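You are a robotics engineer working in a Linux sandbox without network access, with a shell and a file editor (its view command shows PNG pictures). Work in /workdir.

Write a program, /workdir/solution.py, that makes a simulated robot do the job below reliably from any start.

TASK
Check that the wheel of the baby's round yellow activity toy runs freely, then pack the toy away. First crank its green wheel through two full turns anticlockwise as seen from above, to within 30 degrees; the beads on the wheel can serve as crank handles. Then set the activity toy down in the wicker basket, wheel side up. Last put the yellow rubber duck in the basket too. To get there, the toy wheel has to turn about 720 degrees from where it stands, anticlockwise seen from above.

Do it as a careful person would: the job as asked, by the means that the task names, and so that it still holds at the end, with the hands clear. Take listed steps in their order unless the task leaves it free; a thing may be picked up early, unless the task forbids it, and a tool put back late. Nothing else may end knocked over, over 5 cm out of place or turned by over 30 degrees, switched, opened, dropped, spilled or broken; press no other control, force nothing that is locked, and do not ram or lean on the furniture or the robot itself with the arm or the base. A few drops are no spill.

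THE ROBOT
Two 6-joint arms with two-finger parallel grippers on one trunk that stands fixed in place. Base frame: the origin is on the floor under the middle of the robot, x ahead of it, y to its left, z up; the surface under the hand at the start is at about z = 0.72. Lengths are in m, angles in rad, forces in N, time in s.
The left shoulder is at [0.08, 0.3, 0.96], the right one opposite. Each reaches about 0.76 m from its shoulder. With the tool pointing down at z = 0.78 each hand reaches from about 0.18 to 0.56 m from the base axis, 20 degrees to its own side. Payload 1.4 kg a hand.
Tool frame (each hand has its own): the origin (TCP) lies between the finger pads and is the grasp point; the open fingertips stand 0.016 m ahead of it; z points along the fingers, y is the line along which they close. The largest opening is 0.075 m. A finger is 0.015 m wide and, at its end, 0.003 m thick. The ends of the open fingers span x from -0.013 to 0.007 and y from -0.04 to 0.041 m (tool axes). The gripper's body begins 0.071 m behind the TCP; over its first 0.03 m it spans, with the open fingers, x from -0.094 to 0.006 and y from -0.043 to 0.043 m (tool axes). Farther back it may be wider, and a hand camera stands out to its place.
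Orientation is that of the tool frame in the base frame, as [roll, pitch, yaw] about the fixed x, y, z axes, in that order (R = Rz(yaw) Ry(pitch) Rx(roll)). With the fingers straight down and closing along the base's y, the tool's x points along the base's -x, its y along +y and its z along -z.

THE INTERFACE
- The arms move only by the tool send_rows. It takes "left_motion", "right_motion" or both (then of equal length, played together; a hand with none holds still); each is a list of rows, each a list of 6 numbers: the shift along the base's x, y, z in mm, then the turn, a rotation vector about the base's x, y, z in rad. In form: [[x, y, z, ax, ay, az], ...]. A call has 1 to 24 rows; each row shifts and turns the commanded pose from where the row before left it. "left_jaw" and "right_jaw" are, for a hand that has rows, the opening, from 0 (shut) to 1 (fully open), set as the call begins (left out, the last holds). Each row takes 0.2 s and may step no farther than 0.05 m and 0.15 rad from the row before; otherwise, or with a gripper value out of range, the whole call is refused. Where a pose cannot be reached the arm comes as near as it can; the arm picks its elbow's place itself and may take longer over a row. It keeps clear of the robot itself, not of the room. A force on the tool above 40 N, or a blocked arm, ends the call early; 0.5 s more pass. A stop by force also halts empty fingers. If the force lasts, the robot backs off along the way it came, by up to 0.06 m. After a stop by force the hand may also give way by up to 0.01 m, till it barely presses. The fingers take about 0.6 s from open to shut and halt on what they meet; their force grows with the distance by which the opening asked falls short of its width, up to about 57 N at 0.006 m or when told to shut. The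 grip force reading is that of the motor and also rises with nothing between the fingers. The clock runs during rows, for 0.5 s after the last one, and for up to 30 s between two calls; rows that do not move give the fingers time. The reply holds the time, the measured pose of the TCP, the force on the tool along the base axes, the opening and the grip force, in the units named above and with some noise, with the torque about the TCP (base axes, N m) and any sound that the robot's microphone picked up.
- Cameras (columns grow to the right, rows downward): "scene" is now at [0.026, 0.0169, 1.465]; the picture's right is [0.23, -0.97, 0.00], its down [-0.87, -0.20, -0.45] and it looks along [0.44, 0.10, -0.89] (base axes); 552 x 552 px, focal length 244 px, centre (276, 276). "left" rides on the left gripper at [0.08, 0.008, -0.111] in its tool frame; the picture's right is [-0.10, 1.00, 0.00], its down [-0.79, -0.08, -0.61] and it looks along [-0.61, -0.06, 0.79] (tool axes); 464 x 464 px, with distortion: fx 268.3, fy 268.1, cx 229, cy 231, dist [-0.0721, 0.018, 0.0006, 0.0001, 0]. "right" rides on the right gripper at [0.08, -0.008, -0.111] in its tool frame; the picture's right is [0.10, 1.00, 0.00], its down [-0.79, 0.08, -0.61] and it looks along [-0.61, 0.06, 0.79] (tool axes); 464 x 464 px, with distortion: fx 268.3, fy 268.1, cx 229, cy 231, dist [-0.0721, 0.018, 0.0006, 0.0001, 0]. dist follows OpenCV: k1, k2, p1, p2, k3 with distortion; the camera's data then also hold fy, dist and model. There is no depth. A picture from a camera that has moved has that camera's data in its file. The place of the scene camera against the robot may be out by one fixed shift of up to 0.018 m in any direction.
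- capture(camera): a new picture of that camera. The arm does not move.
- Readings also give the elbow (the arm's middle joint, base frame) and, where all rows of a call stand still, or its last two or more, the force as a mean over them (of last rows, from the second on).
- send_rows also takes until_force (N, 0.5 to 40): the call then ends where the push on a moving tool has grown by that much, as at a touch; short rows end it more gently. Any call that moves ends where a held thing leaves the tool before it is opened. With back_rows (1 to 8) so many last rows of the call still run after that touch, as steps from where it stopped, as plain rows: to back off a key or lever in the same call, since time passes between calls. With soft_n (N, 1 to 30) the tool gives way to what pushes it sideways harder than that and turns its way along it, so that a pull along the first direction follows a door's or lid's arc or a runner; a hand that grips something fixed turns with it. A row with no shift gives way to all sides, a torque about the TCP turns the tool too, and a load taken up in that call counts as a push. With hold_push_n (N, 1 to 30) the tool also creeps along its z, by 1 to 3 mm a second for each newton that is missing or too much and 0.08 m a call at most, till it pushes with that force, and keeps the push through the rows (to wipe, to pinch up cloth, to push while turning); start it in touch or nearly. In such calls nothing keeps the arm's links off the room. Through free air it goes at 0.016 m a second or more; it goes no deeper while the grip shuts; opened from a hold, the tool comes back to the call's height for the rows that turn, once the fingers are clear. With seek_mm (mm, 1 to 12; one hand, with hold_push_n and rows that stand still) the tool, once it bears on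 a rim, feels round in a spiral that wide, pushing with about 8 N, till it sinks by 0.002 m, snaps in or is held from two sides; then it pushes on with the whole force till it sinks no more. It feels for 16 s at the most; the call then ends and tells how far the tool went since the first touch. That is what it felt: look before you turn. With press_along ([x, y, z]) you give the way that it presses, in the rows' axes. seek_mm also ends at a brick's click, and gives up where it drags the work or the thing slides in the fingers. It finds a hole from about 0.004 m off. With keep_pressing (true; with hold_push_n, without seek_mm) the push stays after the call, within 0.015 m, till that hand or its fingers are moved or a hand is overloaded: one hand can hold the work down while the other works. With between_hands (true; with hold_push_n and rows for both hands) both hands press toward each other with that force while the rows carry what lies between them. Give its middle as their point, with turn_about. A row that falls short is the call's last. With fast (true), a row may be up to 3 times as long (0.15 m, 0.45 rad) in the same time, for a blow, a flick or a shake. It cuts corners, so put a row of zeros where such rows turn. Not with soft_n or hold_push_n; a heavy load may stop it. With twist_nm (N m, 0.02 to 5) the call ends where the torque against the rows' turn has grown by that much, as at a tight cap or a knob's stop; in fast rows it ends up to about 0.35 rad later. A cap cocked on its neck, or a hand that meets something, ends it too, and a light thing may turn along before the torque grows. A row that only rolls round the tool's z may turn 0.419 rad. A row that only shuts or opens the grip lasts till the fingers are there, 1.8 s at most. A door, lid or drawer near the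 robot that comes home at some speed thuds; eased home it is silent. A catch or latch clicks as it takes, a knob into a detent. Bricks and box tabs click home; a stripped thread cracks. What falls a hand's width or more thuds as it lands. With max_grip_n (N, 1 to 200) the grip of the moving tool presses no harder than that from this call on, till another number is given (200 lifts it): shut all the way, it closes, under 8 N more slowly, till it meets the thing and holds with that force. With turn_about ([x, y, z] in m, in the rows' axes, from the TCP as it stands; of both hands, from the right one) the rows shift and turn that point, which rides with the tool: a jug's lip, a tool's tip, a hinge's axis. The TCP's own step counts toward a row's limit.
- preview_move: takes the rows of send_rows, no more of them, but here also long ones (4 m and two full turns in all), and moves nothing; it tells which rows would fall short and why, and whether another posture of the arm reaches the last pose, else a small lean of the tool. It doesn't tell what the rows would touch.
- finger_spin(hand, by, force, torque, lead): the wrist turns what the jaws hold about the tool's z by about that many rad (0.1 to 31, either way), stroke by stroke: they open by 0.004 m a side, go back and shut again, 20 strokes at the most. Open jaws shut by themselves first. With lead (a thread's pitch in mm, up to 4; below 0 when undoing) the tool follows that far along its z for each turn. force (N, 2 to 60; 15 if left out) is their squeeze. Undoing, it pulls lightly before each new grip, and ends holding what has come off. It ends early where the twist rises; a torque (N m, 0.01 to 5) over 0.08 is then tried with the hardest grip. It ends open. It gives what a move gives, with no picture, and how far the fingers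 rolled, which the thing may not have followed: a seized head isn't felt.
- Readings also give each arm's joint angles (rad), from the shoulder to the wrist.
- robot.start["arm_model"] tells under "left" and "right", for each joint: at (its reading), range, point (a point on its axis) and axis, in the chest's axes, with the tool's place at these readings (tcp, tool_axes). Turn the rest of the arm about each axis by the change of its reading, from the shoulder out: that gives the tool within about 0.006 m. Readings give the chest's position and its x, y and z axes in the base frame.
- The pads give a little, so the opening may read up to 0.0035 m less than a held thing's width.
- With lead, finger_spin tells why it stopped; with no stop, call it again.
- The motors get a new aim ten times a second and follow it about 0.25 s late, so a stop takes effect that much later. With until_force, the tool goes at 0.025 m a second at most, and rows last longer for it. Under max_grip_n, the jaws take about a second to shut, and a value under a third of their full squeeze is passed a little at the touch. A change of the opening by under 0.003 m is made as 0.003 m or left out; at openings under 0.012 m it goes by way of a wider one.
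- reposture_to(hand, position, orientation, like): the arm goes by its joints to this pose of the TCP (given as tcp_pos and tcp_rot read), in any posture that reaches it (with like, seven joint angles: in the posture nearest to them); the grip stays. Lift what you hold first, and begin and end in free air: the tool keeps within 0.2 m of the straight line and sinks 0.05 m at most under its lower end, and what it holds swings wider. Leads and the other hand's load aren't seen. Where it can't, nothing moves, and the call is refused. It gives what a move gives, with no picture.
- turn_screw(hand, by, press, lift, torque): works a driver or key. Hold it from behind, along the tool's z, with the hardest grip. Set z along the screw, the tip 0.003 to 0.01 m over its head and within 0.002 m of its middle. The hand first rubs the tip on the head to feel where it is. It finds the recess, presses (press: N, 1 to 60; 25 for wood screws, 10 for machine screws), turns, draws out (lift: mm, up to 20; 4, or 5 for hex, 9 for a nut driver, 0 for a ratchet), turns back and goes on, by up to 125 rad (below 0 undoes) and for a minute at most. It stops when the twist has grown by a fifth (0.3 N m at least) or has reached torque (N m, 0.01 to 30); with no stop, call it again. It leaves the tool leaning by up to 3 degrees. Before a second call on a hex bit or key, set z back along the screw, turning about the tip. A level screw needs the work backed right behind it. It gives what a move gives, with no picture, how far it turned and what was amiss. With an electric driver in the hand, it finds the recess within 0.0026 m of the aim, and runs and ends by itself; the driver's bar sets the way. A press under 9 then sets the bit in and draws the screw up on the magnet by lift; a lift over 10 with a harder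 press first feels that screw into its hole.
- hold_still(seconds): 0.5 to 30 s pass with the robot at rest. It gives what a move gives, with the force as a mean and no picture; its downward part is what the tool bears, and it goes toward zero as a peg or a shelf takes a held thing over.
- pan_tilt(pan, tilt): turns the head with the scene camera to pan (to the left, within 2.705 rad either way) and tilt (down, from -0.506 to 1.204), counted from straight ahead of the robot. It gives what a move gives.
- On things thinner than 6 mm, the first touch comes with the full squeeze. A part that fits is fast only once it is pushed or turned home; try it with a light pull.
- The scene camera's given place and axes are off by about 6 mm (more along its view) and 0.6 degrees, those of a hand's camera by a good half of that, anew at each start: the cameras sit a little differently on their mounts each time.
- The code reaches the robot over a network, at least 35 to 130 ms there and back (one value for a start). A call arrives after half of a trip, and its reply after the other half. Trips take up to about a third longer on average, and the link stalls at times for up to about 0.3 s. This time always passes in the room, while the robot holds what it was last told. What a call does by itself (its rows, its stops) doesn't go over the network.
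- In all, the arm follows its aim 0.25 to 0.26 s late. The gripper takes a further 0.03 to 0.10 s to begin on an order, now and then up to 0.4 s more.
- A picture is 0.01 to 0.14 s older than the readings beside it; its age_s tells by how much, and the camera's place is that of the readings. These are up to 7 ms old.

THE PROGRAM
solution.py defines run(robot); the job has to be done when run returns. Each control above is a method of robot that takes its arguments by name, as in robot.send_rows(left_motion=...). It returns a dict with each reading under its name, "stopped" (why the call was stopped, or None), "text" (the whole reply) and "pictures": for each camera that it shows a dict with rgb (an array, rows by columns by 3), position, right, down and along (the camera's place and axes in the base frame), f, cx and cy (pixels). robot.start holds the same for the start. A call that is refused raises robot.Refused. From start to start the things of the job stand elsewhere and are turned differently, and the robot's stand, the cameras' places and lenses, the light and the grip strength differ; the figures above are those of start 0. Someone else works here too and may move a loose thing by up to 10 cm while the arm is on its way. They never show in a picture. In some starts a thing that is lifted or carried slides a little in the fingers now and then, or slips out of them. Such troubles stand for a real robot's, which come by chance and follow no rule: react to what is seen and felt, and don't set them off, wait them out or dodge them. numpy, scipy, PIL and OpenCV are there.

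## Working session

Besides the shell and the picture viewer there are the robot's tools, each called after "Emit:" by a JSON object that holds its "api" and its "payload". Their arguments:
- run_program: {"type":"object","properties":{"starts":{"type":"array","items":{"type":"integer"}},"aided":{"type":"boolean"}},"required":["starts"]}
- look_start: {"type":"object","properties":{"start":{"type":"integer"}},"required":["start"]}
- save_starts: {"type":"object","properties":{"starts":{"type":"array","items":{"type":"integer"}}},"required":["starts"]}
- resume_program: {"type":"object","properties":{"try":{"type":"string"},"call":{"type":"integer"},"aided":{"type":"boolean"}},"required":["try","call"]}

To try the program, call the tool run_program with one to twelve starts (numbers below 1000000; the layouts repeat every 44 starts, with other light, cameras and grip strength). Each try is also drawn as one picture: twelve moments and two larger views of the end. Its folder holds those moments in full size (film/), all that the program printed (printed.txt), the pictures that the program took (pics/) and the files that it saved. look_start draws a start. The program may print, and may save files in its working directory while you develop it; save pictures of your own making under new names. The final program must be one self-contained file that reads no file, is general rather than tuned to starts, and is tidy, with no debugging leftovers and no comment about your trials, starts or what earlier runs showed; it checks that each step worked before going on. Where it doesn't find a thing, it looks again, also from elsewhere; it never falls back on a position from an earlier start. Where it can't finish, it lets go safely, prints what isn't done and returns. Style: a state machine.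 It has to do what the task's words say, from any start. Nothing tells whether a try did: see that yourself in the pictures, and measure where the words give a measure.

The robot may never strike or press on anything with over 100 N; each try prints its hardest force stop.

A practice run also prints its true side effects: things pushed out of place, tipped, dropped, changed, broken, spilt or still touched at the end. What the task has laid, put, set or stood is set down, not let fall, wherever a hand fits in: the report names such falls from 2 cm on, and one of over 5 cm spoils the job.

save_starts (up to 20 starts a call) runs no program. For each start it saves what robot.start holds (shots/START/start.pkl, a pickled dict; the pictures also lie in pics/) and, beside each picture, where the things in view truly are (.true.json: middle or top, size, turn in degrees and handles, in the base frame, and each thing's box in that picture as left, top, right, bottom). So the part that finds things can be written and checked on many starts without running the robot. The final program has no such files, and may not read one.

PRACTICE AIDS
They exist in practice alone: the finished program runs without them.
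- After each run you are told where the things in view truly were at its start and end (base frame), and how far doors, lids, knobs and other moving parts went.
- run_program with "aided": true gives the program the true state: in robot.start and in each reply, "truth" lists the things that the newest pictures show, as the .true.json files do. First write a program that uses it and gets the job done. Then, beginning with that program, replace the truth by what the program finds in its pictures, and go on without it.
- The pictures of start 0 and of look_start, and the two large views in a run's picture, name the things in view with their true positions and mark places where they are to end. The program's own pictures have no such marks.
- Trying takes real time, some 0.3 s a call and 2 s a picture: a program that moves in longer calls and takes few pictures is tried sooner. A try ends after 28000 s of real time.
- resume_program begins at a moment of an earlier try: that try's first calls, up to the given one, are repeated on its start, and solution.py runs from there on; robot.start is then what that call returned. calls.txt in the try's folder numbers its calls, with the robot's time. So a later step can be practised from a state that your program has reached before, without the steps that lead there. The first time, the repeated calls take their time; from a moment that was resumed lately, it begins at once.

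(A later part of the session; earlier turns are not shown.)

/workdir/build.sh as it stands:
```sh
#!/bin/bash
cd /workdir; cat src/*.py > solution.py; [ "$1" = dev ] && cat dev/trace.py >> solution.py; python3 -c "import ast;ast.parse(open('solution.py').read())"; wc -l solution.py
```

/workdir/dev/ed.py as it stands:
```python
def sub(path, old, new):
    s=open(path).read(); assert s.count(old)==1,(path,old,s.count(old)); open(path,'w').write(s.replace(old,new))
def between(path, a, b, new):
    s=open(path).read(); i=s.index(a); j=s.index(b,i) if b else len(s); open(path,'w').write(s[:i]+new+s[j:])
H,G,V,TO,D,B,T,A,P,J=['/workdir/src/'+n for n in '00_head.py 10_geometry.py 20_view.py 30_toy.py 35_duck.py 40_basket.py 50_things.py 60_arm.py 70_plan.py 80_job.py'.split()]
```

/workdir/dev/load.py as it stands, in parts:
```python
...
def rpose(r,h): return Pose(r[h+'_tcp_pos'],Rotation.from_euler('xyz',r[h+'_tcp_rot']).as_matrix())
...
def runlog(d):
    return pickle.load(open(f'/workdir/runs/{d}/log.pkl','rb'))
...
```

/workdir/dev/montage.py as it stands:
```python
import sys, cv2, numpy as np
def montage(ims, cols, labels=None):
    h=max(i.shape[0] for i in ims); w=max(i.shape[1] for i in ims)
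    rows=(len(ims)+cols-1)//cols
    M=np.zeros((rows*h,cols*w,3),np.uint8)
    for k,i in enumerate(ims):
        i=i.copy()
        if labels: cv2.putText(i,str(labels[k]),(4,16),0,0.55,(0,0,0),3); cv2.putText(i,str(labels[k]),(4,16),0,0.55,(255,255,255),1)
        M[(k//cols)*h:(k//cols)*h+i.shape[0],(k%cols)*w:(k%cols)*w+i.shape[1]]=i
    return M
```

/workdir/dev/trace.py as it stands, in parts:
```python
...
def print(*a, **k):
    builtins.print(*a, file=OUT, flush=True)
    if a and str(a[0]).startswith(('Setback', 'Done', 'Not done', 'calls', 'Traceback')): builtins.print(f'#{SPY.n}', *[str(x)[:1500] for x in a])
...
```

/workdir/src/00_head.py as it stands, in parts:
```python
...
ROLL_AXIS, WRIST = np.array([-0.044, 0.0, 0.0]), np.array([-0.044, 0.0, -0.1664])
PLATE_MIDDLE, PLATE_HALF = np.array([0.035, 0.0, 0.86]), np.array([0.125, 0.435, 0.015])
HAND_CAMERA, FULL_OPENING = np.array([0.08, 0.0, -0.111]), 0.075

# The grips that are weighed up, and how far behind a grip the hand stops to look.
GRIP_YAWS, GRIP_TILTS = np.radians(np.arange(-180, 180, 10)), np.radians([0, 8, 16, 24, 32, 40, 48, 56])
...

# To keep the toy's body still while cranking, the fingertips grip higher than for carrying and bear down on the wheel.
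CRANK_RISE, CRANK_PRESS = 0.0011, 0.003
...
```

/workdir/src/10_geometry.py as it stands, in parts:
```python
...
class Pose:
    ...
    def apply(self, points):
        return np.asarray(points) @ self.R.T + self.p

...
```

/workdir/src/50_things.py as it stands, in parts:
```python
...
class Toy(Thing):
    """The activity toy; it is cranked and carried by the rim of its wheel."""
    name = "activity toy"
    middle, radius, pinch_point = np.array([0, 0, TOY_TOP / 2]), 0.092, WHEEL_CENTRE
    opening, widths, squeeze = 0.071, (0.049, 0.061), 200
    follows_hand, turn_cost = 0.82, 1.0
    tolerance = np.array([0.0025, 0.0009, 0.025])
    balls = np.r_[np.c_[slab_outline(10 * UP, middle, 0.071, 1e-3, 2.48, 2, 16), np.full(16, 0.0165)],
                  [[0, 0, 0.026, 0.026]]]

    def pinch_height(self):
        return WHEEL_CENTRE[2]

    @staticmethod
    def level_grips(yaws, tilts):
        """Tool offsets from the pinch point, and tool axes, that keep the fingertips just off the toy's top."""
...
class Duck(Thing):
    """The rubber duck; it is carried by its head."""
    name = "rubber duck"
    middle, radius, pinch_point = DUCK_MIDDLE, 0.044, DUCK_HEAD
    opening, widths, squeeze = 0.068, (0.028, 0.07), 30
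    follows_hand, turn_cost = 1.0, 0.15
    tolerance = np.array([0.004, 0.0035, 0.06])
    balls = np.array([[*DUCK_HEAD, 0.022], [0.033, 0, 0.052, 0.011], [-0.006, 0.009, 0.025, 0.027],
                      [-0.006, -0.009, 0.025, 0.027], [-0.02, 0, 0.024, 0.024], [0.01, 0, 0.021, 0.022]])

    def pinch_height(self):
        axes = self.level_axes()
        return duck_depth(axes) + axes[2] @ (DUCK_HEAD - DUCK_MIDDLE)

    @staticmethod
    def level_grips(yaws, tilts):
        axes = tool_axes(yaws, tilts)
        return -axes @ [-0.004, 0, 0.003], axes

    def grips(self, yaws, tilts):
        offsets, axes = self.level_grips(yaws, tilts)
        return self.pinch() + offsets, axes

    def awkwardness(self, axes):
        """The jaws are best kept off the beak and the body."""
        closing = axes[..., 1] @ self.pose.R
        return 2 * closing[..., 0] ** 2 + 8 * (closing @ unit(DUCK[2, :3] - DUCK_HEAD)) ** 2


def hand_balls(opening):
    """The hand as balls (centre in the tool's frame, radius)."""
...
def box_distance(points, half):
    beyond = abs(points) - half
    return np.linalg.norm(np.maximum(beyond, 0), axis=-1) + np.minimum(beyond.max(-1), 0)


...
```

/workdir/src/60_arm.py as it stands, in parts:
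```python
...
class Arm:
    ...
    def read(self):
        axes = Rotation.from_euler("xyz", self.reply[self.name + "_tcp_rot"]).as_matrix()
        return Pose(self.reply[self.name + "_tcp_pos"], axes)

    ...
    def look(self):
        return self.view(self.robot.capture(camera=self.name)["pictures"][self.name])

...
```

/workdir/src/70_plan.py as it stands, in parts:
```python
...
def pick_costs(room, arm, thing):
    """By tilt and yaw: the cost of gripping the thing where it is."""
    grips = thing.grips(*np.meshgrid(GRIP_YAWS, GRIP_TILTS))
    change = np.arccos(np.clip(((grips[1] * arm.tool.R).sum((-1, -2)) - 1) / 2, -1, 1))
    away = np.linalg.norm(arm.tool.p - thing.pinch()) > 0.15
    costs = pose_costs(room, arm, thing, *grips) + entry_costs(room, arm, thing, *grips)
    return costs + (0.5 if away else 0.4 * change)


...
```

```bash
cd /workdir; cat > /tmp/t.py <<'E'
exec(open('/workdir/dev/load.py').read())
start,log,V=runlog('022_start102')
balls=hand_balls(0.068)
for n in (153,155,157,158,168,169,179,181,182,192,196,198,199):
    name,k,r=log[n-1]; q=rpose(r,'right')
    d=box_distance(q.apply(balls[:,:3])-PLATE_MIDDLE,PLATE_HALF)-balls[:,3]
    print(n,name,q.p,'read clr %.3f ball %d'%(d.min(),d.argmin()),r['right_joint angles'], np.round(k.get('right_motion',[[0]*6])[-1][:3],1))
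E
python3 /tmp/t.py; grep "basket (" runs/022_start102/trace.txt | tail -8 | cut -c1-250
```

```text
      basket (array([ 0.488, -0.041]), 146.1) toy [ 0.278 -0.28   0.72 ] duck [ 0.231 -0.498  0.72 ] shift [-0.01  -0.002 -0.026] [array([0., 0., 0.]), array([-1.153,  0.824,  0.   ])]
      basket (array([ 0.477, -0.04 ]), 146.1) toy [ 0.293 -0.287  0.719] duck [ 0.231 -0.498  0.72 ] shift [-0.01  -0.002 -0.026] [array([0., 0., 0.]), array([-0.498, -0.861,  0.   ])]
      basket (array([ 0.477, -0.04 ]), 146.1) toy [ 0.436 -0.013  0.729] duck [ 0.231 -0.498  0.72 ] shift [-0.01  -0.002 -0.026] [array([0., 0., 0.]), array([-1.269, -0.684,  0.   ])]
      basket (array([ 0.477, -0.04 ]), 146.1) toy [ 0.436 -0.013  0.729] duck [ 0.227 -0.421  0.721] shift [-0.01  -0.002 -0.026] [array([0., 0., 0.]), array([-1.269, -0.684,  0.   ])]
      basket (array([ 0.477, -0.04 ]), 146.1) toy [ 0.436 -0.013  0.729] duck [ 0.227 -0.422  0.72 ] shift [-0.01  -0.002 -0.026] [array([0., 0., 0.]), array([-1.269, -0.684,  0.   ])]
      basket (array([ 0.477, -0.04 ]), 146.1) toy [ 0.436 -0.013  0.729] duck [ 0.228 -0.42   0.72 ] shift [-0.01  -0.002 -0.026] [array([0., 0., 0.]), array([-1.269, -0.684,  0.   ])]
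      basket (array([ 0.477, -0.04 ]), 146.1) toy [ 0.436 -0.013  0.729] duck [ 0.287 -0.386  0.719] shift [-0.01  -0.002 -0.026] [array([0., 0., 0.]), array([-1.269, -0.684,  0.   ])]
      basket (array([ 0.483, -0.04 ]), 145.8) toy [ 0.443 -0.014  0.729] duck [ 0.542 -0.132  0.729] shift [-0.01  -0.002 -0.026] [array([0., 0., 0.]), array([-1.269, -0.684,  0.   ])]Traceback (most recent call last):
  File "/tmp/t.py", line 5, in <module>
    name,k,r=log[n-1]; q=rpose(r,'right')
                         ~~~~~^^^^^^^^^^^
  File "<string>", line 5, in rpose
KeyError: 'right_tcp_pos'
```

```bash
cd /workdir; sed -i "s/    name,k,r=log\[n-1\]; q=/    while 'right_tcp_pos' not in log[n-1][2]: n-=1\n    name,k,r=log[n-1]; q=/" /tmp/t.py; python3 /tmp/t.py; python3 - <<'E'
exec(open('/workdir/dev/load.py').read())
start,log,V=runlog('022_start102')
for n in (158,159,169,170,182,183): print(n,log[n-1][0],{k:np.round(v,3).tolist() if 'motion' in k else v for k,v in log[n-1][1].items()} if log[n-1][0]=='send_rows' else '')
E
```

```text
152 send_rows [ 0.2106 -0.4303  0.839 ] read clr 0.015 ball 2 [-0.522, -0.047, 0.0, 2.466, 0.737, 1.55, -1.206] [0. 0. 0.]
154 send_rows [ 0.2099 -0.43    0.8031] read clr 0.009 ball 4 [-0.522, 0.054, 0.0, 2.55, 0.543, 1.55, -1.211] [-0.6  0.3 -9.4]
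156 send_rows [ 0.2085 -0.4285  0.7845] read clr 0.008 ball 4 [-0.522, 0.126, 0.0, 2.578, 0.452, 1.548, -1.222] [ -0.9   0.5 -10. ]
158 send_rows [ 0.2083 -0.429   0.7833] read clr 0.007 ball 4 [-0.524, 0.129, 0.0, 2.58, 0.445, 1.548, -1.223] [-0.2  0.1 -7. ]
167 send_rows [ 0.1984 -0.4337  0.8419] read clr 0.005 ball 2 [-0.682, -0.12, 0.0, 2.498, 0.737, 1.424, -1.196] [0. 0. 0.]
169 send_rows [ 0.2066 -0.4317  0.8067] read clr 0.005 ball 4 [-0.651, -0.005, 0.0, 2.569, 0.534, 1.424, -1.173] [  1.7   0.9 -10.3]
178 send_rows [ 0.1995 -0.4346  0.8412] read clr 0.006 ball 2 [-0.682, -0.117, 0.0, 2.499, 0.728, 1.426, -1.194] [0. 0. 0.]
180 send_rows [ 0.2064 -0.4333  0.8046] read clr 0.004 ball 4 [-0.661, 0.0, 0.0, 2.573, 0.522, 1.421, -1.183] [  1.5   1.1 -10.3]
182 send_rows [ 0.2063 -0.4333  0.8046] read clr 0.004 ball 4 [-0.661, 0.0, 0.0, 2.573, 0.522, 1.421, -1.183] [  0.6   3.  -11.4]
191 send_rows [ 0.2084 -0.4284  0.8429] read clr 0.014 ball 2 [-0.524, -0.066, 0.0, 2.463, 0.763, 1.546, -1.208] [0. 0. 0.]
195 send_rows [ 0.2079 -0.4287  0.7824] read clr 0.007 ball 4 [-0.525, 0.133, 0.0, 2.581, 0.442, 1.546, -1.223] [ -0.8   0.5 -10.1]
197 send_rows [ 0.2082 -0.4289  0.778 ] read clr 0.007 ball 4 [-0.522, 0.15, 0.0, 2.59, 0.412, 1.55, -1.218] [ 0.2  0.2 -4.8]
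199 send_rows [ 0.2076 -0.4286  0.7767] read clr 0.007 ball 4 [-0.517, 0.159, 0.0, 2.59, 0.408, 1.557, -1.218] [0. 0. 0.]
158 send_rows {'right_motion': [[-0.189, 0.095, -6.951, -0.002, 0.0, -0.002]]}
159 reposture_to 
169 send_rows {'right_motion': [[1.721, 0.898, -10.322, -0.001, -0.002, 0.002], [1.721, 0.898, -10.322, -0.001, -0.002, 0.002], [1.721, 0.898, -10.322, -0.001, -0.002, 0.002], [1.721, 0.898, -10.322, -0.001, -0.002, 0.002]]}
170 reposture_to 
182 send_rows {'right_motion': [[0.625, 2.964, -11.42, 0.003, 0.003, -0.001], [0.625, 2.964, -11.42, 0.003, 0.003, -0.001]]}
183 reposture_to 
```

```bash
cd /workdir; cat > /tmp/e.py <<'E'
exec(open('/workdir/dev/ed.py').read())
sub(H,"np.array([0.125, 0.435, 0.015])","np.array([0.13, 0.44, 0.02])")
between(H,"# The grips that are weighed up","# To keep the toy's body","""# The hand's bearings that are weighed up, its tilts for cranking, and how far behind a grip it stops to look.
GRIP_YAWS, CRANK_TILTS = np.radians(np.arange(-180, 180, 10)), np.radians([0, 8, 16, 24])
HOVER = 0.065

""")
sub(T,"    tolerance = np.array([0.0025, 0.0009, 0.025])\n","    tilts, tolerance = np.radians(np.arange(0, 41, 8)), np.array([0.0025, 0.0009, 0.025])\n")
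sub(T,"    tolerance = np.array([0.004, 0.0035, 0.06])\n","    tilts, tolerance = np.radians(np.arange(-24, 57, 8)), np.array([0.004, 0.0035, 0.06])\n")
s=open(P).read().replace("GRIP_TILTS","thing.tilts"); open(P,'w').write(s)
E
python3 /tmp/e.py; grep -n "GRIP_TILTS" src/*.py; ./build.sh dev
(python3 dev/t_plan.py $(seq 0 15) > /tmp/p1.txt 2>&1 &  python3 dev/t_plan.py $(seq 16 31) > /tmp/p2.txt 2>&1; wait); cat /tmp/p1.txt /tmp/p2.txt | sed 's/  */ /g' | grep -B2 "t-\|none" | cut -c1-230
```

```text
1758 solution.py
0 crank: r c9.9 y-34 t24 r0.37 STOP (stroke 8.4) -> [ 0.43 -0.04] clr 36 | r c3.5 y-85 t0 r0.76 stroke 180 
 toy: l c4.6 y103 t0 r0.36 in -> [ 0.05 -0. ] clr 23 | 
 duck: r c6.3 y6 t16 r0.32 STOP -> [ 0.42 -0.05] clr 40 | l c4.0 y-107 t-8 r0.45 in -> [-0.09 0.04] clr 19 | 8.6s
--
4 crank: r c12.7 y-23 t24 r0.33 STOP (stroke 11.0) -> [ 0.48 -0.03] clr 36 | r c3.8 y-83 t8 r0.37 stroke 180 
 toy: l c5.8 y9 t16 r0.27 in -> [-0.05 0. ] clr 43 | 
 duck: r c22.2 y8 t48 r0.14 STOP -> [ 0.47 -0. ] clr 25 | l c4.4 y-105 t-8 r0.38 in -> [0.09 0.03] clr 20 | 6.4s
5 crank: r c4.1 y-106 t8 r0.38 stroke 180 
 toy: l c4.9 y27 t16 r0.55 in -> [-0.05 -0. ] clr 37 | 
 duck: r c4.9 y-57 t0 r0.40 STOP -> [ 0.46 -0.02] clr 40 | l c4.5 y108 t-8 r0.50 in -> [0.09 0.03] clr 22 | 7.9s
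6 crank: r c3.5 y-103 t0 r1.90 stroke 180 
 toy: r c6.6 y-53 t0 r1.57 STOP -> [ 0.37 -0.1 ] clr 33 | l c4.7 y102 t0 r0.34 in -> [0.05 0. ] clr 23 | 
 duck: r c7.6 y16 t24 r0.51 STOP -> [ 0.38 -0.08] clr 30 | l c3.9 y-101 t-8 r0.39 in -> [-0.09 -0.02] clr 18 | 8.2s
--
8 crank: r c3.5 y-102 t0 r1.09 stroke 180 
 toy: l c5.4 y46 t16 r0.28 in -> [0.05 0. ] clr 36 | 
 duck: r c14.7 y8 t32 r0.25 STOP -> [ 0.45 -0.02] clr 40 | l c3.4 y111 t-8 r0.44 in -> [-0.09 -0.03] clr 20 | 7.0s
9 crank: r c6.4 y-125 t0 r3.24 stroke 180 
 toy: r c3.5 y-65 t0 r2.84 in -> [-0.05 0. ] clr 23 | 
 duck: r c4.0 y-54 t-8 r2.18 in -> [ 0.1 -0.03] clr 23 | 3.6s
--
11 crank: r c3.6 y-109 t0 r1.38 stroke 180 
 toy: l c6.5 y39 t24 r0.45 in -> [0.05 0. ] clr 41 | 
 duck: r c12.7 y20 t40 r0.37 STOP -> [ 0.45 -0.04] clr 40 | l c3.3 y-108 t-8 r0.43 in -> [-0.1 0.04] clr 21 | 7.8s
12 crank: r c4.9 y-61 t8 r0.29 stroke 170 
 toy: l c6.2 y19 t24 r0.42 in -> [0.05 0. ] clr 42 | 
 duck: r c7.8 y-110 t-16 r0.25 STOP -> [ 0.45 -0.02] clr 41 | l c5.5 y-2 t8 r0.33 in -> [-0.09 0.04] clr 11 | 6.2s
13 crank: r c3.5 y-78 t0 r1.32 stroke 180 
 toy: r c7.3 y-68 t0 r1.26 STOP -> [ 0.38 -0.08] clr 29 | l c4.5 y79 t8 r0.36 in -> [ 0.05 -0. ] clr 31 | 
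 duck: r c12.8 y17 t40 r0.36 STOP -> [ 0.44 -0.05] clr 40 | l c3.6 y-106 t-8 r0.40 in -> [-0.1 0.04] clr 21 | 8.9s
--
16 crank: r c3.5 y-77 t0 r1.89 stroke 180 
 toy: l c7.0 y7 t24 r0.55 in -> [0.05 0. ] clr 44 | 
 duck: r c6.0 y19 t16 r0.36 STOP -> [ 0.39 -0.07] clr 33 | l c3.9 y-103 t-8 r0.43 in -> [-0.1 -0.04] clr 16 | 7.4s
--
19 crank: l c3.7 y-82 t8 r0.47 stroke 180 
 toy: l c4.1 y38 t8 r0.42 in -> [0.05 0. ] clr 35 | 
 duck: r c11.0 y4 t32 r0.24 STOP -> [ 0.48 -0. ] clr 40 | l c3.8 y-103 t-8 r0.39 in -> [-0.1 0.03] clr 18 | 7.8s
20 crank: r c3.5 y-88 t0 r1.70 stroke 180 
 toy: l c3.7 y-67 t0 r0.42 in -> [0.05 0. ] clr 22 | 
 duck: r c4.3 y67 t0 r1.24 STOP -> [ 0.38 -0.09] clr 40 | l c3.6 y102 t-8 r0.36 in -> [-0.1 -0.02] clr 19 | 8.8s
--
23 crank: r c3.6 y-104 t0 r1.90 stroke 180 
 toy: r c7.0 y-54 t0 r1.57 STOP -> [ 0.37 -0.09] clr 33 | l c4.1 y101 t0 r0.42 in -> [-0.05 -0. ] clr 23 | 
 duck: r c10.4 y-4 t32 r0.28 STOP -> [ 0.45 -0.05] clr 40 | l c3.7 y-107 t-8 r0.40 in -> [ 0.1 -0.03] clr 22 | 9.0s
24 crank: r c3.5 y-86 t0 r0.84 stroke 180 
 toy: l c4.1 y43 t8 r0.33 in -> [ 0.05 -0. ] clr 28 | 
 duck: r c10.3 y18 t32 r0.31 STOP -> [ 0.42 -0.05] clr 40 | l c3.7 y103 t-8 r0.39 in -> [-0.1 0.03] clr 21 | 7.2s
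--
28 crank: r c6.6 y-58 t24 r0.35 stroke 120 
 toy: r c8.1 y12 t16 r0.30 STOP -> [ 0.46 -0. ] clr 35 | l c4.2 y107 t0 r0.44 in -> [0.05 0. ] clr 17 | 
 duck: r c4.3 y79 t0 r1.12 STOP -> [ 0.42 -0.08] clr 40 | l c3.2 y105 t-8 r0.39 in -> [-0.09 -0.04] clr 21 | 8.1s
29 crank: r c3.7 y-93 t8 r0.66 stroke 180 
 toy: l c5.0 y31 t16 r0.38 in -> [-0.05 0. ] clr 40 | 
 duck: r c5.2 y-25 t8 r0.61 STOP -> [ 0.41 -0.04] clr 40 | l c5.3 y-107 t-8 r0.48 in -> [0.1 0. ] clr 24 | 6.6s
30 crank: r c6.4 y-61 t16 r0.31 stroke 120 
 toy: l c6.4 y27 t24 r0.36 in -> [0.05 0. ] clr 42 | 
 duck: r c4.8 y97 t0 r0.51 STOP -> [ 0.45 -0.02] clr 34 | l c3.3 y110 t-8 r0.39 in -> [-0.1 -0.02] clr 19 | 6.3s
```

Emit:
{"api": "run_program", "payload": {"starts": [102,105,106,107,108,109,110,111,112,113,114,115]}}

```text
start 102: the program ran to its end; ended at 298 s after 221 calls; force stops 0; side effects: none; picture: runs/024_start102/film.png
truly, at the start (base frame, m): toy wheel middle [0.283, -0.277, 0.759], turned to 0.0 degrees (shut 0.0, open 180.0); baby activity toy middle [0.281, -0.276, 0.736], turned 88.0 degrees; wicker basket top [0.49, -0.037, 0.728], turned 145.0 degrees; rubber duck middle [0.231, -0.499, 0.758], turned -160.0 degrees; wicker basket middle [0.49, -0.037, 0.785], turned 145.0 degrees; left toy key middle [0.317, -0.323, 0.754], slid to -0.0 (shut 0.0, open 0.003); right toy key middle [0.321, -0.233, 0.754], slid to -0.0 (shut 0.0, open 0.003); microfibre cloth middle [0.731, -0.491, 0.726], its own corners [[0.685, -0.389, 0.723], [0.603, -0.501, 0.732], [0.796, -0.458, 0.728], [0.859, -0.479, 0.724]], 62% lying open; toy car middle [0.021, -0.474, 0.751], turned -135.0 degrees
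truly, at the end (base frame, m): toy wheel middle [0.438, -0.013, 0.767], turned to 708.5 degrees (shut 0.0, open 180.0); baby activity toy middle [0.437, -0.014, 0.744], turned 117.0 degrees; wicker basket top [0.49, -0.038, 0.728], turned 145.0 degrees; rubber duck middle [0.539, -0.125, 0.766], turned 108.0 degrees; wicker basket middle [0.49, -0.038, 0.785], turned 145.0 degrees; toy car middle [0.021, -0.474, 0.751], turned -135.0 degrees; screwdriver middle [0.15, -0.812, 0.731], turned 39.0 degrees
truly, parts that move: toy wheel turns from 0 (shut) to 180 (open) degrees: 0 at the start, -0.5 to 722.8 on the way, 708.5 at the end; left toy key slides from 0 (shut) to 3 (open) mm: -0 at the start, -0 to -0 on the way, -0 at the end; right toy key slides from 0 (shut) to 3 (open) mm: -0 at the start, -0 to -0 on the way, -0 at the end; right orange cabinet door turns from 0 (shut) to 150 (open) degrees: 0 at the start, 0 to 0 on the way, 0 at the end; left orange cabinet door turns from 0 (shut) to 150 (open) degrees: 0 at the start, 0 to 0 on the way, 0 at the end
#115 Setback: the activity toy slipped out of the right hand
#171 Setback: the rubber duck is not in view
#221 Done: the wheel turned 708 degrees; the toy and the duck are in the basket.
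#221 calls 221 time 298.1 cpu 19

start 105: the program ran to its end; ended at 331 s after 299 calls; force stops 0; side effects: none; picture: runs/024_start105/film.png
truly, at the start (base frame, m): toy wheel middle [0.413, 0.02, 0.759], turned to 0.0 degrees (shut 0.0, open 180.0); baby activity toy middle [0.411, 0.02, 0.736], turned 92.0 degrees; wicker basket top [0.444, 0.272, 0.728], turned 173.0 degrees; rubber duck middle [0.452, -0.166, 0.758], turned -122.0 degrees; wicker basket middle [0.444, 0.272, 0.785], turned 173.0 degrees; toy car middle [0.35, -0.37, 0.751], turned -90.0 degrees; right toy key middle [0.447, 0.066, 0.754], slid to -0.0 (shut 0.0, open 0.003); left toy key middle [0.451, -0.024, 0.754], slid to -0.0 (shut 0.0, open 0.003); screwdriver middle [0.68, -0.518, 0.731], turned 84.0 degrees; screwdriver middle [0.718, 0.401, 0.733], turned 42.0 degrees
truly, at the end (base frame, m): toy wheel middle [0.397, 0.277, 0.767], turned to 718.9 degrees (shut 0.0, open 180.0); baby activity toy middle [0.395, 0.277, 0.744], turned 84.0 degrees; wicker basket top [0.444, 0.272, 0.728], turned 173.0 degrees; rubber duck middle [0.522, 0.214, 0.766], turned -71.0 degrees; wicker basket middle [0.444, 0.272, 0.785], turned 173.0 degrees; toy car middle [0.35, -0.37, 0.751], turned -90.0 degrees; cabinet top panel middle [0.334, -0.865, 0.74], turned -94.0 degrees; right toy key middle [0.438, 0.317, 0.762], slid to -0.0 (shut 0.0, open 0.003)
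truly, parts that move: toy wheel turns from 0 (shut) to 180 (open) degrees: 0 at the start, 0 to 718.9 on the way, 718.9 at the end; right toy key slides from 0 (shut) to 3 (open) mm: -0 at the start, -0 to -0 on the way, -0 at the end; left toy key slides from 0 (shut) to 3 (open) mm: -0 at the start, -0 to -0 on the way, -0 at the end; right pink door pivot pin slides from 0 (shut) to 8 (open) mm: -0 at the start, -0 to -0 on the way, -0 at the end; left pink door handle screw turns from 0 (shut) to 720 (open) degrees: -0 at the start, -0 to -0 on the way, -0 at the end; left teal door pivot pin slides from 0 (shut) to 8 (open) mm: -0 at the start, -0 to -0 on the way, -0 at the end
#299 Done: the wheel turned 719 degrees; the toy and the duck are in the basket.
#299 calls 299 time 330.5 cpu 18

start 106: the program ran to its end; ended at 604 s after 502 calls; force stops 0; side effects: none; picture: runs/024_start106/film.png
truly, at the start (base frame, m): toy wheel middle [0.265, -0.136, 0.759], turned to 0.0 degrees (shut 0.0, open 180.0); baby activity toy middle [0.264, -0.134, 0.736], turned 32.0 degrees; wicker basket top [0.433, 0.2, 0.728], turned -80.0 degrees; rubber duck middle [0.559, -0.3, 0.758], turned 73.0 degrees; wicker basket middle [0.433, 0.2, 0.785], turned -80.0 degrees; toy car middle [0.3, -0.42, 0.751], turned -90.0 degrees; right toy key middle [0.322, -0.142, 0.754], slid to -0.0 (shut 0.0, open 0.003); left toy key middle [0.246, -0.19, 0.754], slid to -0.0 (shut 0.0, open 0.003); screwdriver middle [0.668, 0.351, 0.733], turned 42.0 degrees; screwdriver middle [0.63, -0.568, 0.731], turned 84.0 degrees; loose right pink cabinet door middle [0.642, 0.627, 0.855], turned 132.0 degrees; loose left teal cabinet door middle [0.694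, 0.61, 0.75], turned 117.0 degrees
truly, at the end (base frame, m): toy wheel middle [0.441, 0.15, 0.767], turned to 719.5 degrees (shut 0.0, open 180.0); baby activity toy middle [0.441, 0.152, 0.744], turned 8.0 degrees; wicker basket top [0.433, 0.2, 0.728], turned -80.0 degrees; rubber duck middle [0.378, 0.283, 0.766], turned 71.0 degrees; wicker basket middle [0.433, 0.2, 0.785], turned -80.0 degrees; toy car middle [0.3, -0.42, 0.751], turned -90.0 degrees
truly, parts that move: toy wheel turns from 0 (shut) to 180 (open) degrees: 0 at the start, 0 to 720.1 on the way, 719.5 at the end; right toy key slides from 0 (shut) to 3 (open) mm: -0 at the start, -0 to -0 on the way, -0 at the end; left toy key slides from 0 (shut) to 3 (open) mm: -0 at the start, -0 to -0 on the way, -0 at the end; left pink door pivot pin slides from 0 (shut) to 8 (open) mm: -0 at the start, -0 to -0 on the way, -0 at the end; right orange cabinet door turns from 0 (shut) to 150 (open) degrees: 0 at the start, 0 to 0 on the way, 0 at the end; left orange cabinet door turns from 0 (shut) to 150 (open) degrees: 0 at the start, 0 to 0 on the way, 0 at the end; left teal door handle screw turns from 0 (shut) to 720 (open) degrees: -0 at the start, -0 to -0 on the way, -0 at the end
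#502 Done: the wheel turned 719 degrees; the toy and the duck are in the basket.
#502 calls 502 time 604.0 cpu 36

start 107: the program ran to its end; ended at 312 s after 259 calls; force stops 0; side effects: none; picture: runs/024_start107/film.png
truly, at the start (base frame, m): toy wheel middle [0.39, -0.059, 0.759], turned to 0.0 degrees (shut 0.0, open 180.0); baby activity toy middle [0.388, -0.058, 0.736], turned 71.0 degrees; wicker basket top [0.451, 0.269, 0.728], turned 10.0 degrees; rubber duck middle [0.678, -0.233, 0.758], turned -167.0 degrees; wicker basket middle [0.451, 0.269, 0.785], turned 10.0 degrees; toy car middle [0.4, -0.32, 0.751], turned -90.0 degrees; left toy key middle [0.41, -0.113, 0.754], slid to -0.0 (shut 0.0, open 0.003); right toy key middle [0.438, -0.028, 0.754], slid to -0.0 (shut 0.0, open 0.003); screwdriver middle [0.73, -0.468, 0.731], turned 84.0 degrees; screwdriver middle [0.768, 0.451, 0.733], turned 42.0 degrees
truly, at the end (base frame, m): toy wheel middle [0.405, 0.262, 0.767], turned to 722.3 degrees (shut 0.0, open 180.0); baby activity toy middle [0.405, 0.264, 0.744], turned 11.0 degrees; wicker basket top [0.451, 0.269, 0.728], turned 10.0 degrees; rubber duck middle [0.542, 0.308, 0.766], turned 175.0 degrees; wicker basket middle [0.451, 0.269, 0.785], turned 10.0 degrees; cabinet top panel middle [0.384, -0.815, 0.74], turned -94.0 degrees; toy car middle [0.4, -0.32, 0.751], turned -90.0 degrees
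truly, parts that move: toy wheel turns from 0 (shut) to 180 (open) degrees: 0 at the start, -0.4 to 725 on the way, 722.3 at the end; left toy key slides from 0 (shut) to 3 (open) mm: -0 at the start, -0 to -0 on the way, -0 at the end; right toy key slides from 0 (shut) to 3 (open) mm: -0 at the start, -0 to -0 on the way, -0 at the end; right orange cabinet door turns from 0 (shut) to 150 (open) degrees: 0 at the start, 0 to 0 on the way, 0 at the end; right orange door handle screw turns from 0 (shut) to 720 (open) degrees: 0 at the start, 0 to 0 on the way, 0 at the end; left teal door pivot pin slides from 0 (shut) to 8 (open) mm: -0 at the start, -0 to -0 on the way, -0 at the end; left teal door handle screw turns from 0 (shut) to 720 (open) degrees: -0 at the start, -0 to -0 on the way, -0 at the end; left pink door pivot pin slides from 0 (shut) to 8 (open) mm: -0 at the start, -0 to -0 on the way, -0 at the end
#259 Done: the wheel turned 722 degrees; the toy and the duck are in the basket.
#259 calls 259 time 312.4 cpu 22

start 108: the program ran to its end; ended at 301 s after 243 calls; force stops 0; side effects: none; picture: runs/024_start108/film.png
truly, at the start (base frame, m): toy wheel middle [0.342, -0.082, 0.759], turned to 0.0 degrees (shut 0.0, open 180.0); baby activity toy middle [0.343, -0.08, 0.736], turned -23.0 degrees; wicker basket top [0.386, 0.271, 0.728], turned -89.0 degrees; rubber duck middle [0.455, -0.267, 0.758], turned -105.0 degrees; wicker basket middle [0.386, 0.271, 0.785], turned -89.0 degrees; toy car middle [0.3, -0.37, 0.751], turned -90.0 degrees; right toy key middle [0.369, -0.133, 0.754], slid to -0.0 (shut 0.0, open 0.003); left toy key middle [0.287, -0.097, 0.754], slid to -0.0 (shut 0.0, open 0.003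); screwdriver middle [0.668, 0.401, 0.733], turned 42.0 degrees; screwdriver middle [0.63, -0.518, 0.731], turned 84.0 degrees; loose right pink cabinet door middle [0.642, 0.677, 0.855], turned 132.0 degrees
truly, at the end (base frame, m): toy wheel middle [0.391, 0.214, 0.767], turned to 718.4 degrees (shut 0.0, open 180.0); baby activity toy middle [0.391, 0.216, 0.744], turned 6.0 degrees; wicker basket top [0.386, 0.271, 0.728], turned -89.0 degrees; rubber duck middle [0.392, 0.359, 0.766], turned 137.0 degrees; wicker basket middle [0.386, 0.271, 0.785], turned -89.0 degrees; toy car middle [0.3, -0.37, 0.751], turned -90.0 degrees; cabinet top panel middle [0.284, -0.865, 0.74], turned -94.0 degrees
truly, parts that move: toy wheel turns from 0 (shut) to 180 (open) degrees: 0 at the start, 0 to 718.4 on the way, 718.4 at the end; right toy key slides from 0 (shut) to 3 (open) mm: -0 at the start, -0 to -0 on the way, -0 at the end; left toy key slides from 0 (shut) to 3 (open) mm: -0 at the start, -0 to -0 on the way, -0 at the end; left pink door pivot pin slides from 0 (shut) to 8 (open) mm: -0 at the start, -0 to -0 on the way, -0 at the end; right orange cabinet door turns from 0 (shut) to 150 (open) degrees: 0 at the start, 0 to 0 on the way, 0 at the end
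#243 Done: the wheel turned 718 degrees; the toy and the duck are in the basket.
#243 calls 243 time 301.3 cpu 21

start 109: the program ran to its end; ended at 503 s after 427 calls; force stops 0; side effects: none; picture: runs/024_start109/film.png
truly, at the start (base frame, m): toy wheel middle [0.591, -0.103, 0.759], turned to 0.0 degrees (shut 0.0, open 180.0); baby activity toy middle [0.591, -0.101, 0.736], turned 2.0 degrees; wicker basket top [0.398, 0.148, 0.728], turned -2.0 degrees; rubber duck middle [0.675, -0.272, 0.758], turned 143.0 degrees; wicker basket middle [0.398, 0.148, 0.785], turned -2.0 degrees; toy car middle [0.4, -0.42, 0.751], turned -90.0 degrees; screwdriver middle [0.768, 0.351, 0.733], turned 42.0 degrees; screwdriver middle [0.73, -0.568, 0.731], turned 84.0 degrees
truly, at the end (base frame, m): toy wheel middle [0.458, 0.143, 0.767], turned to 715.2 degrees (shut 0.0, open 180.0); baby activity toy middle [0.458, 0.145, 0.744], turned 3.0 degrees; wicker basket top [0.398, 0.148, 0.728], turned -2.0 degrees; rubber duck middle [0.311, 0.183, 0.766], turned -56.0 degrees; wicker basket middle [0.398, 0.148, 0.785], turned -2.0 degrees; toy car middle [0.4, -0.42, 0.751], turned -90.0 degrees
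truly, parts that move: toy wheel turns from 0 (shut) to 180 (open) degrees: 0 at the start, -0.8 to 748.8 on the way, 715.2 at the end; left toy key slides from 0 (shut) to 3 (open) mm: -0 at the start, -0 to -0 on the way, -0 at the end; right toy key slides from 0 (shut) to 3 (open) mm: -0 at the start, -0 to -0 on the way, -0 at the end; right orange cabinet door turns from 0 (shut) to 150 (open) degrees: 0 at the start, 0 to 0 on the way, 0 at the end; left orange cabinet door turns from 0 (shut) to 150 (open) degrees: 0 at the start, 0 to 0 on the way, 0 at the end
#427 Done: the wheel turned 713 degrees; the toy and the duck are in the basket.
#427 calls 427 time 503.2 cpu 33

start 110: the program ran to its end; ended at 332 s after 283 calls; force stops 0; side effects: none; picture: runs/024_start110/film.png
truly, at the start (base frame, m): toy wheel middle [0.295, -0.043, 0.759], turned to 0.0 degrees (shut 0.0, open 180.0); baby activity toy middle [0.293, -0.042, 0.736], turned 66.0 degrees; wicker basket top [0.401, 0.237, 0.728], turned 171.0 degrees; rubber duck middle [0.59, -0.12, 0.758], turned -139.0 degrees; wicker basket middle [0.401, 0.237, 0.785], turned 171.0 degrees; toy car middle [0.35, -0.37, 0.751], turned -90.0 degrees; left toy key middle [0.31, -0.099, 0.754], slid to -0.0 (shut 0.0, open 0.003); right toy key middle [0.346, -0.016, 0.754], slid to -0.0 (shut 0.0, open 0.003); screwdriver middle [0.718, 0.401, 0.733], turned 42.0 degrees; left pink door handle screw middle [0.69, 0.562, 0.806], turned to -0.0 degrees (shut 0.0, open 720.0)
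truly, at the end (base frame, m): toy wheel middle [0.355, 0.245, 0.767], turned to 716.7 degrees (shut 0.0, open 180.0); baby activity toy middle [0.353, 0.245, 0.744], turned 78.0 degrees; wicker basket top [0.401, 0.237, 0.728], turned 171.0 degrees; rubber duck middle [0.492, 0.196, 0.766], turned -117.0 degrees; wicker basket middle [0.401, 0.237, 0.785], turned 171.0 degrees; toy car middle [0.35, -0.37, 0.751], turned -90.0 degrees; cabinet top panel middle [0.334, -0.865, 0.74], turned -94.0 degrees; right toy key middle [0.399, 0.281, 0.762], slid to -0.0 (shut 0.0, open 0.003)
truly, parts that move: toy wheel turns from 0 (shut) to 180 (open) degrees: 0 at the start, -1.1 to 717.5 on the way, 716.7 at the end; left toy key slides from 0 (shut) to 3 (open) mm: -0 at the start, -0 to -0 on the way, -0 at the end; right toy key slides from 0 (shut) to 3 (open) mm: -0 at the start, -0 to -0 on the way, -0 at the end; left pink door handle screw turns from 0 (shut) to 720 (open) degrees: -0 at the start, -0 to -0 on the way, -0 at the end; left teal door pivot pin slides from 0 (shut) to 8 (open) mm: -0 at the start, -0 to -0 on the way, -0 at the end; right pink door pivot pin slides from 0 (shut) to 8 (open) mm: -0 at the start, -0 to -0 on the way, -0 at the end
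#283 Done: the wheel turned 716 degrees; the toy and the duck are in the basket.
#283 calls 283 time 332.3 cpu 31

start 111: the program ran to its end; ended at 353 s after 283 calls; force stops 0; side effects: none; picture: runs/024_start111/film.png
truly, at the start (base frame, m): toy wheel middle [0.382, -0.159, 0.759], turned to 0.0 degrees (shut 0.0, open 180.0); baby activity toy middle [0.38, -0.158, 0.736], turned 68.0 degrees; wicker basket top [0.394, 0.255, 0.728], turned 108.0 degrees; rubber duck middle [0.676, -0.254, 0.758], turned 176.0 degrees; wicker basket middle [0.394, 0.255, 0.785], turned 108.0 degrees; toy car middle [0.35, -0.37, 0.751], turned -90.0 degrees; left toy key middle [0.399, -0.214, 0.754], slid to -0.0 (shut 0.0, open 0.003); right toy key middle [0.432, -0.13, 0.754], slid to -0.0 (shut 0.0, open 0.003); screwdriver middle [0.68, -0.518, 0.731], turned 84.0 degrees; screwdriver middle [0.718, 0.401, 0.733], turned 42.0 degrees
truly, at the end (base frame, m): toy wheel middle [0.41, 0.205, 0.767], turned to 719.0 degrees (shut 0.0, open 180.0); baby activity toy middle [0.408, 0.205, 0.744], turned 104.0 degrees; wicker basket top [0.394, 0.255, 0.728], turned 108.0 degrees; rubber duck middle [0.413, 0.354, 0.766], turned -124.0 degrees; wicker basket middle [0.394, 0.255, 0.785], turned 108.0 degrees; toy car middle [0.35, -0.37, 0.751], turned -90.0 degrees; cabinet top panel middle [0.334, -0.865, 0.74], turned -94.0 degrees
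truly, parts that move: toy wheel turns from 0 (shut) to 180 (open) degrees: 0 at the start, 0 to 720.9 on the way, 719 at the end; left toy key slides from 0 (shut) to 3 (open) mm: -0 at the start, -0 to -0 on the way, -0 at the end; right toy key slides from 0 (shut) to 3 (open) mm: -0 at the start, -0 to -0 on the way, -0 at the end; left pink door pivot pin slides from 0 (shut) to 8 (open) mm: -0 at the start, -0 to -0 on the way, -0 at the end; left teal door pivot pin slides from 0 (shut) to 8 (open) mm: -0 at the start, -0 to -0 on the way, -0 at the end; right orange cabinet door turns from 0 (shut) to 150 (open) degrees: 0 at the start, 0 to 0 on the way, 0 at the end; left orange cabinet door turns from 0 (shut) to 150 (open) degrees: 0 at the start, 0 to 0 on the way, 0 at the end
#283 Done: the wheel turned 719 degrees; the toy and the duck are in the basket.
#283 calls 283 time 352.6 cpu 30

start 112: the program ran to its end; ended at 309 s after 259 calls; force stops 0; side effects: none; picture: runs/024_start112/film.png
truly, at the start (base frame, m): toy wheel middle [0.419, -0.042, 0.759], turned to 0.0 degrees (shut 0.0, open 180.0); baby activity toy middle [0.42, -0.04, 0.736], turned -23.0 degrees; wicker basket top [0.39, 0.248, 0.728], turned 1.0 degrees; rubber duck middle [0.64, -0.29, 0.758], turned 32.0 degrees; wicker basket middle [0.39, 0.248, 0.785], turned 1.0 degrees; toy car middle [0.35, -0.32, 0.751], turned -90.0 degrees; right toy key middle [0.446, -0.093, 0.754], slid to -0.0 (shut 0.0, open 0.003); left toy key middle [0.364, -0.057, 0.754], slid to -0.0 (shut 0.0, open 0.003); screwdriver middle [0.718, 0.451, 0.733], turned 42.0 degrees
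truly, at the end (base frame, m): toy wheel middle [0.342, 0.24, 0.767], turned to 715.7 degrees (shut 0.0, open 180.0); baby activity toy middle [0.344, 0.24, 0.744], turned -71.0 degrees; wicker basket top [0.39, 0.248, 0.728], turned 1.0 degrees; rubber duck middle [0.475, 0.287, 0.766], turned 77.0 degrees; wicker basket middle [0.39, 0.248, 0.785], turned 1.0 degrees; toy car middle [0.35, -0.32, 0.751], turned -90.0 degrees; left toy key middle [0.294, 0.27, 0.762], slid to -0.0 (shut 0.0, open 0.003); cabinet top panel middle [0.334, -0.815, 0.74], turned -94.0 degrees
truly, parts that move: toy wheel turns from 0 (shut) to 180 (open) degrees: 0 at the start, 0 to 720.2 on the way, 715.7 at the end; right toy key slides from 0 (shut) to 3 (open) mm: -0 at the start, -0 to -0 on the way, -0 at the end; left toy key slides from 0 (shut) to 3 (open) mm: -0 at the start, -0 to -0 on the way, -0 at the end; right orange cabinet door turns from 0 (shut) to 150 (open) degrees: 0 at the start, 0 to 0 on the way, 0 at the end; right orange door handle screw turns from 0 (shut) to 720 (open) degrees: 0 at the start, 0 to 0 on the way, 0 at the end; left orange cabinet door turns from 0 (shut) to 150 (open) degrees: 0 at the start, 0 to 0 on the way, 0 at the end
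#259 Done: the wheel turned 716 degrees; the toy and the duck are in the basket.
#259 calls 259 time 308.6 cpu 19

start 113: the program ran to its end; ended at 350 s after 274 calls; force stops 0; side effects: none; picture: runs/024_start113/film.png
truly, at the start (base frame, m): toy wheel middle [0.298, -0.06, 0.759], turned to 0.0 degrees (shut 0.0, open 180.0); baby activity toy middle [0.299, -0.058, 0.736], turned -40.0 degrees; wicker basket top [0.45, 0.22, 0.728], turned 0.0 degrees; rubber duck middle [0.641, -0.174, 0.758], turned 172.0 degrees; wicker basket middle [0.45, 0.22, 0.785], turned 0.0 degrees; toy car middle [0.35, -0.37, 0.751], turned -90.0 degrees; right toy key middle [0.309, -0.116, 0.754], slid to -0.0 (shut 0.0, open 0.003); left toy key middle [0.24, -0.059, 0.754], slid to -0.0 (shut 0.0, open 0.003); screwdriver middle [0.68, -0.518, 0.731], turned 84.0 degrees; screwdriver middle [0.718, 0.401, 0.733], turned 42.0 degrees; left teal door handle screw middle [0.648, 0.532, 0.754], turned to -0.0 degrees (shut 0.0, open 720.0)
truly, at the end (base frame, m): toy wheel middle [0.406, 0.227, 0.767], turned to 713.6 degrees (shut 0.0, open 180.0); baby activity toy middle [0.406, 0.229, 0.744], turned -7.0 degrees; wicker basket top [0.45, 0.22, 0.728], turned 0.0 degrees; rubber duck middle [0.547, 0.202, 0.766], turned -153.0 degrees; wicker basket middle [0.45, 0.22, 0.785], turned 0.0 degrees; toy car middle [0.35, -0.37, 0.751], turned -90.0 degrees; cabinet top panel middle [0.334, -0.865, 0.74], turned -94.0 degrees
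truly, parts that move: toy wheel turns from 0 (shut) to 180 (open) degrees: 0 at the start, -0.2 to 714.4 on the way, 713.6 at the end; right toy key slides from 0 (shut) to 3 (open) mm: -0 at the start, -0 to -0 on the way, -0 at the end; left toy key slides from 0 (shut) to 3 (open) mm: -0 at the start, -0 to -0 on the way, -0 at the end; left teal door handle screw turns from 0 (shut) to 720 (open) degrees: -0 at the start, -0 to -0 on the way, -0 at the end; left teal door pivot pin slides from 0 (shut) to 8 (open) mm: -0 at the start, -0 to -0 on the way, -0 at the end; right orange cabinet door turns from 0 (shut) to 150 (open) degrees: 0 at the start, 0 to 0 on the way, 0 at the end; left orange cabinet door turns from 0 (shut) to 150 (open) degrees: 0 at the start, 0 to 0 on the way, 0 at the end; right orange door handle screw turns from 0 (shut) to 720 (open) degrees: 0 at the start, 0 to 0 on the way, 0 at the end
#274 Done: the wheel turned 714 degrees; the toy and the duck are in the basket.
#274 calls 274 time 350.4 cpu 31

start 114: the program ran to its end; ended at 331 s after 266 calls; force stops 0; side effects: none; picture: runs/024_start114/film.png
truly, at the start (base frame, m): toy wheel middle [0.33, -0.157, 0.759], turned to 0.0 degrees (shut 0.0, open 180.0); baby activity toy middle [0.329, -0.159, 0.736], turned 142.0 degrees; wicker basket top [0.461, 0.137, 0.728], turned 179.0 degrees; rubber duck middle [0.653, -0.28, 0.758], turned -143.0 degrees; wicker basket middle [0.461, 0.137, 0.785], turned 179.0 degrees; toy car middle [0.35, -0.42, 0.751], turned -90.0 degrees; left toy key middle [0.388, -0.156, 0.754], slid to -0.0 (shut 0.0, open 0.003); right toy key middle [0.317, -0.101, 0.754], slid to -0.0 (shut 0.0, open 0.003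); screwdriver middle [0.718, 0.351, 0.733], turned 42.0 degrees; screwdriver middle [0.68, -0.568, 0.731], turned 84.0 degrees; loose right pink cabinet door middle [0.692, 0.627, 0.855], turned 132.0 degrees
truly, at the end (base frame, m): toy wheel middle [0.516, 0.134, 0.767], turned to 716.3 degrees (shut 0.0, open 180.0); baby activity toy middle [0.516, 0.132, 0.744], turned -172.0 degrees; wicker basket top [0.461, 0.137, 0.728], turned 179.0 degrees; rubber duck middle [0.368, 0.175, 0.766], turned -31.0 degrees; wicker basket middle [0.461, 0.137, 0.785], turned 179.0 degrees; toy car middle [0.35, -0.42, 0.751], turned -90.0 degrees
truly, parts that move: toy wheel turns from 0 (shut) to 180 (open) degrees: 0 at the start, -0.2 to 721.6 on the way, 716.3 at the end; left toy key slides from 0 (shut) to 3 (open) mm: -0 at the start, -0 to -0 on the way, -0 at the end; right toy key slides from 0 (shut) to 3 (open) mm: -0 at the start, -0 to -0 on the way, -0 at the end; right orange cabinet door turns from 0 (shut) to 150 (open) degrees: 0 at the start, 0 to 0 on the way, 0 at the end; left orange cabinet door turns from 0 (shut) to 150 (open) degrees: 0 at the start, 0 to 0 on the way, 0 at the end
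#266 Done: the wheel turned 717 degrees; the toy and the duck are in the basket.
#266 calls 266 time 330.5 cpu 22

start 115: the program ran to its end; ended at 264 s after 220 calls; force stops 0; side effects: none; picture: runs/024_start115/film.png
truly, at the start (base frame, m): toy wheel middle [0.39, -0.18, 0.759], turned to 0.0 degrees (shut 0.0, open 180.0); baby activity toy middle [0.388, -0.18, 0.736], turned 78.0 degrees; wicker basket top [0.38, 0.119, 0.728], turned 169.0 degrees; rubber duck middle [0.605, -0.301, 0.758], turned 162.0 degrees; wicker basket middle [0.38, 0.119, 0.785], turned 169.0 degrees; left toy key middle [0.416, -0.232, 0.754], slid to -0.0 (shut 0.0, open 0.003); toy car middle [0.35, -0.42, 0.751], turned -90.0 degrees; right toy key middle [0.435, -0.144, 0.754], slid to -0.0 (shut 0.0, open 0.003); screwdriver middle [0.718, 0.351, 0.733], turned 42.0 degrees; screwdriver middle [0.68, -0.568, 0.731], turned 84.0 degrees; loose right pink cabinet door middle [0.692, 0.627, 0.855], turned 132.0 degrees
truly, at the end (base frame, m): toy wheel middle [0.332, 0.137, 0.767], turned to 722.3 degrees (shut 0.0, open 180.0); baby activity toy middle [0.33, 0.136, 0.744], turned 109.0 degrees; wicker basket top [0.38, 0.119, 0.728], turned 169.0 degrees; rubber duck middle [0.472, 0.083, 0.766], turned -167.0 degrees; wicker basket middle [0.38, 0.119, 0.785], turned 169.0 degrees; toy car middle [0.35, -0.42, 0.751], turned -90.0 degrees
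truly, parts that move: toy wheel turns from 0 (shut) to 180 (open) degrees: 0 at the start, -0.4 to 722.3 on the way, 722.3 at the end; left toy key slides from 0 (shut) to 3 (open) mm: -0 at the start, -0 to -0 on the way, -0 at the end; right toy key slides from 0 (shut) to 3 (open) mm: -0 at the start, -0 to -0 on the way, -0 at the end; right orange cabinet door turns from 0 (shut) to 150 (open) degrees: 0 at the start, 0 to 0 on the way, 0 at the end
#220 Done: the wheel turned 722 degrees; the toy and the duck are in the basket.
#220 calls 220 time 263.8 cpu 13
```

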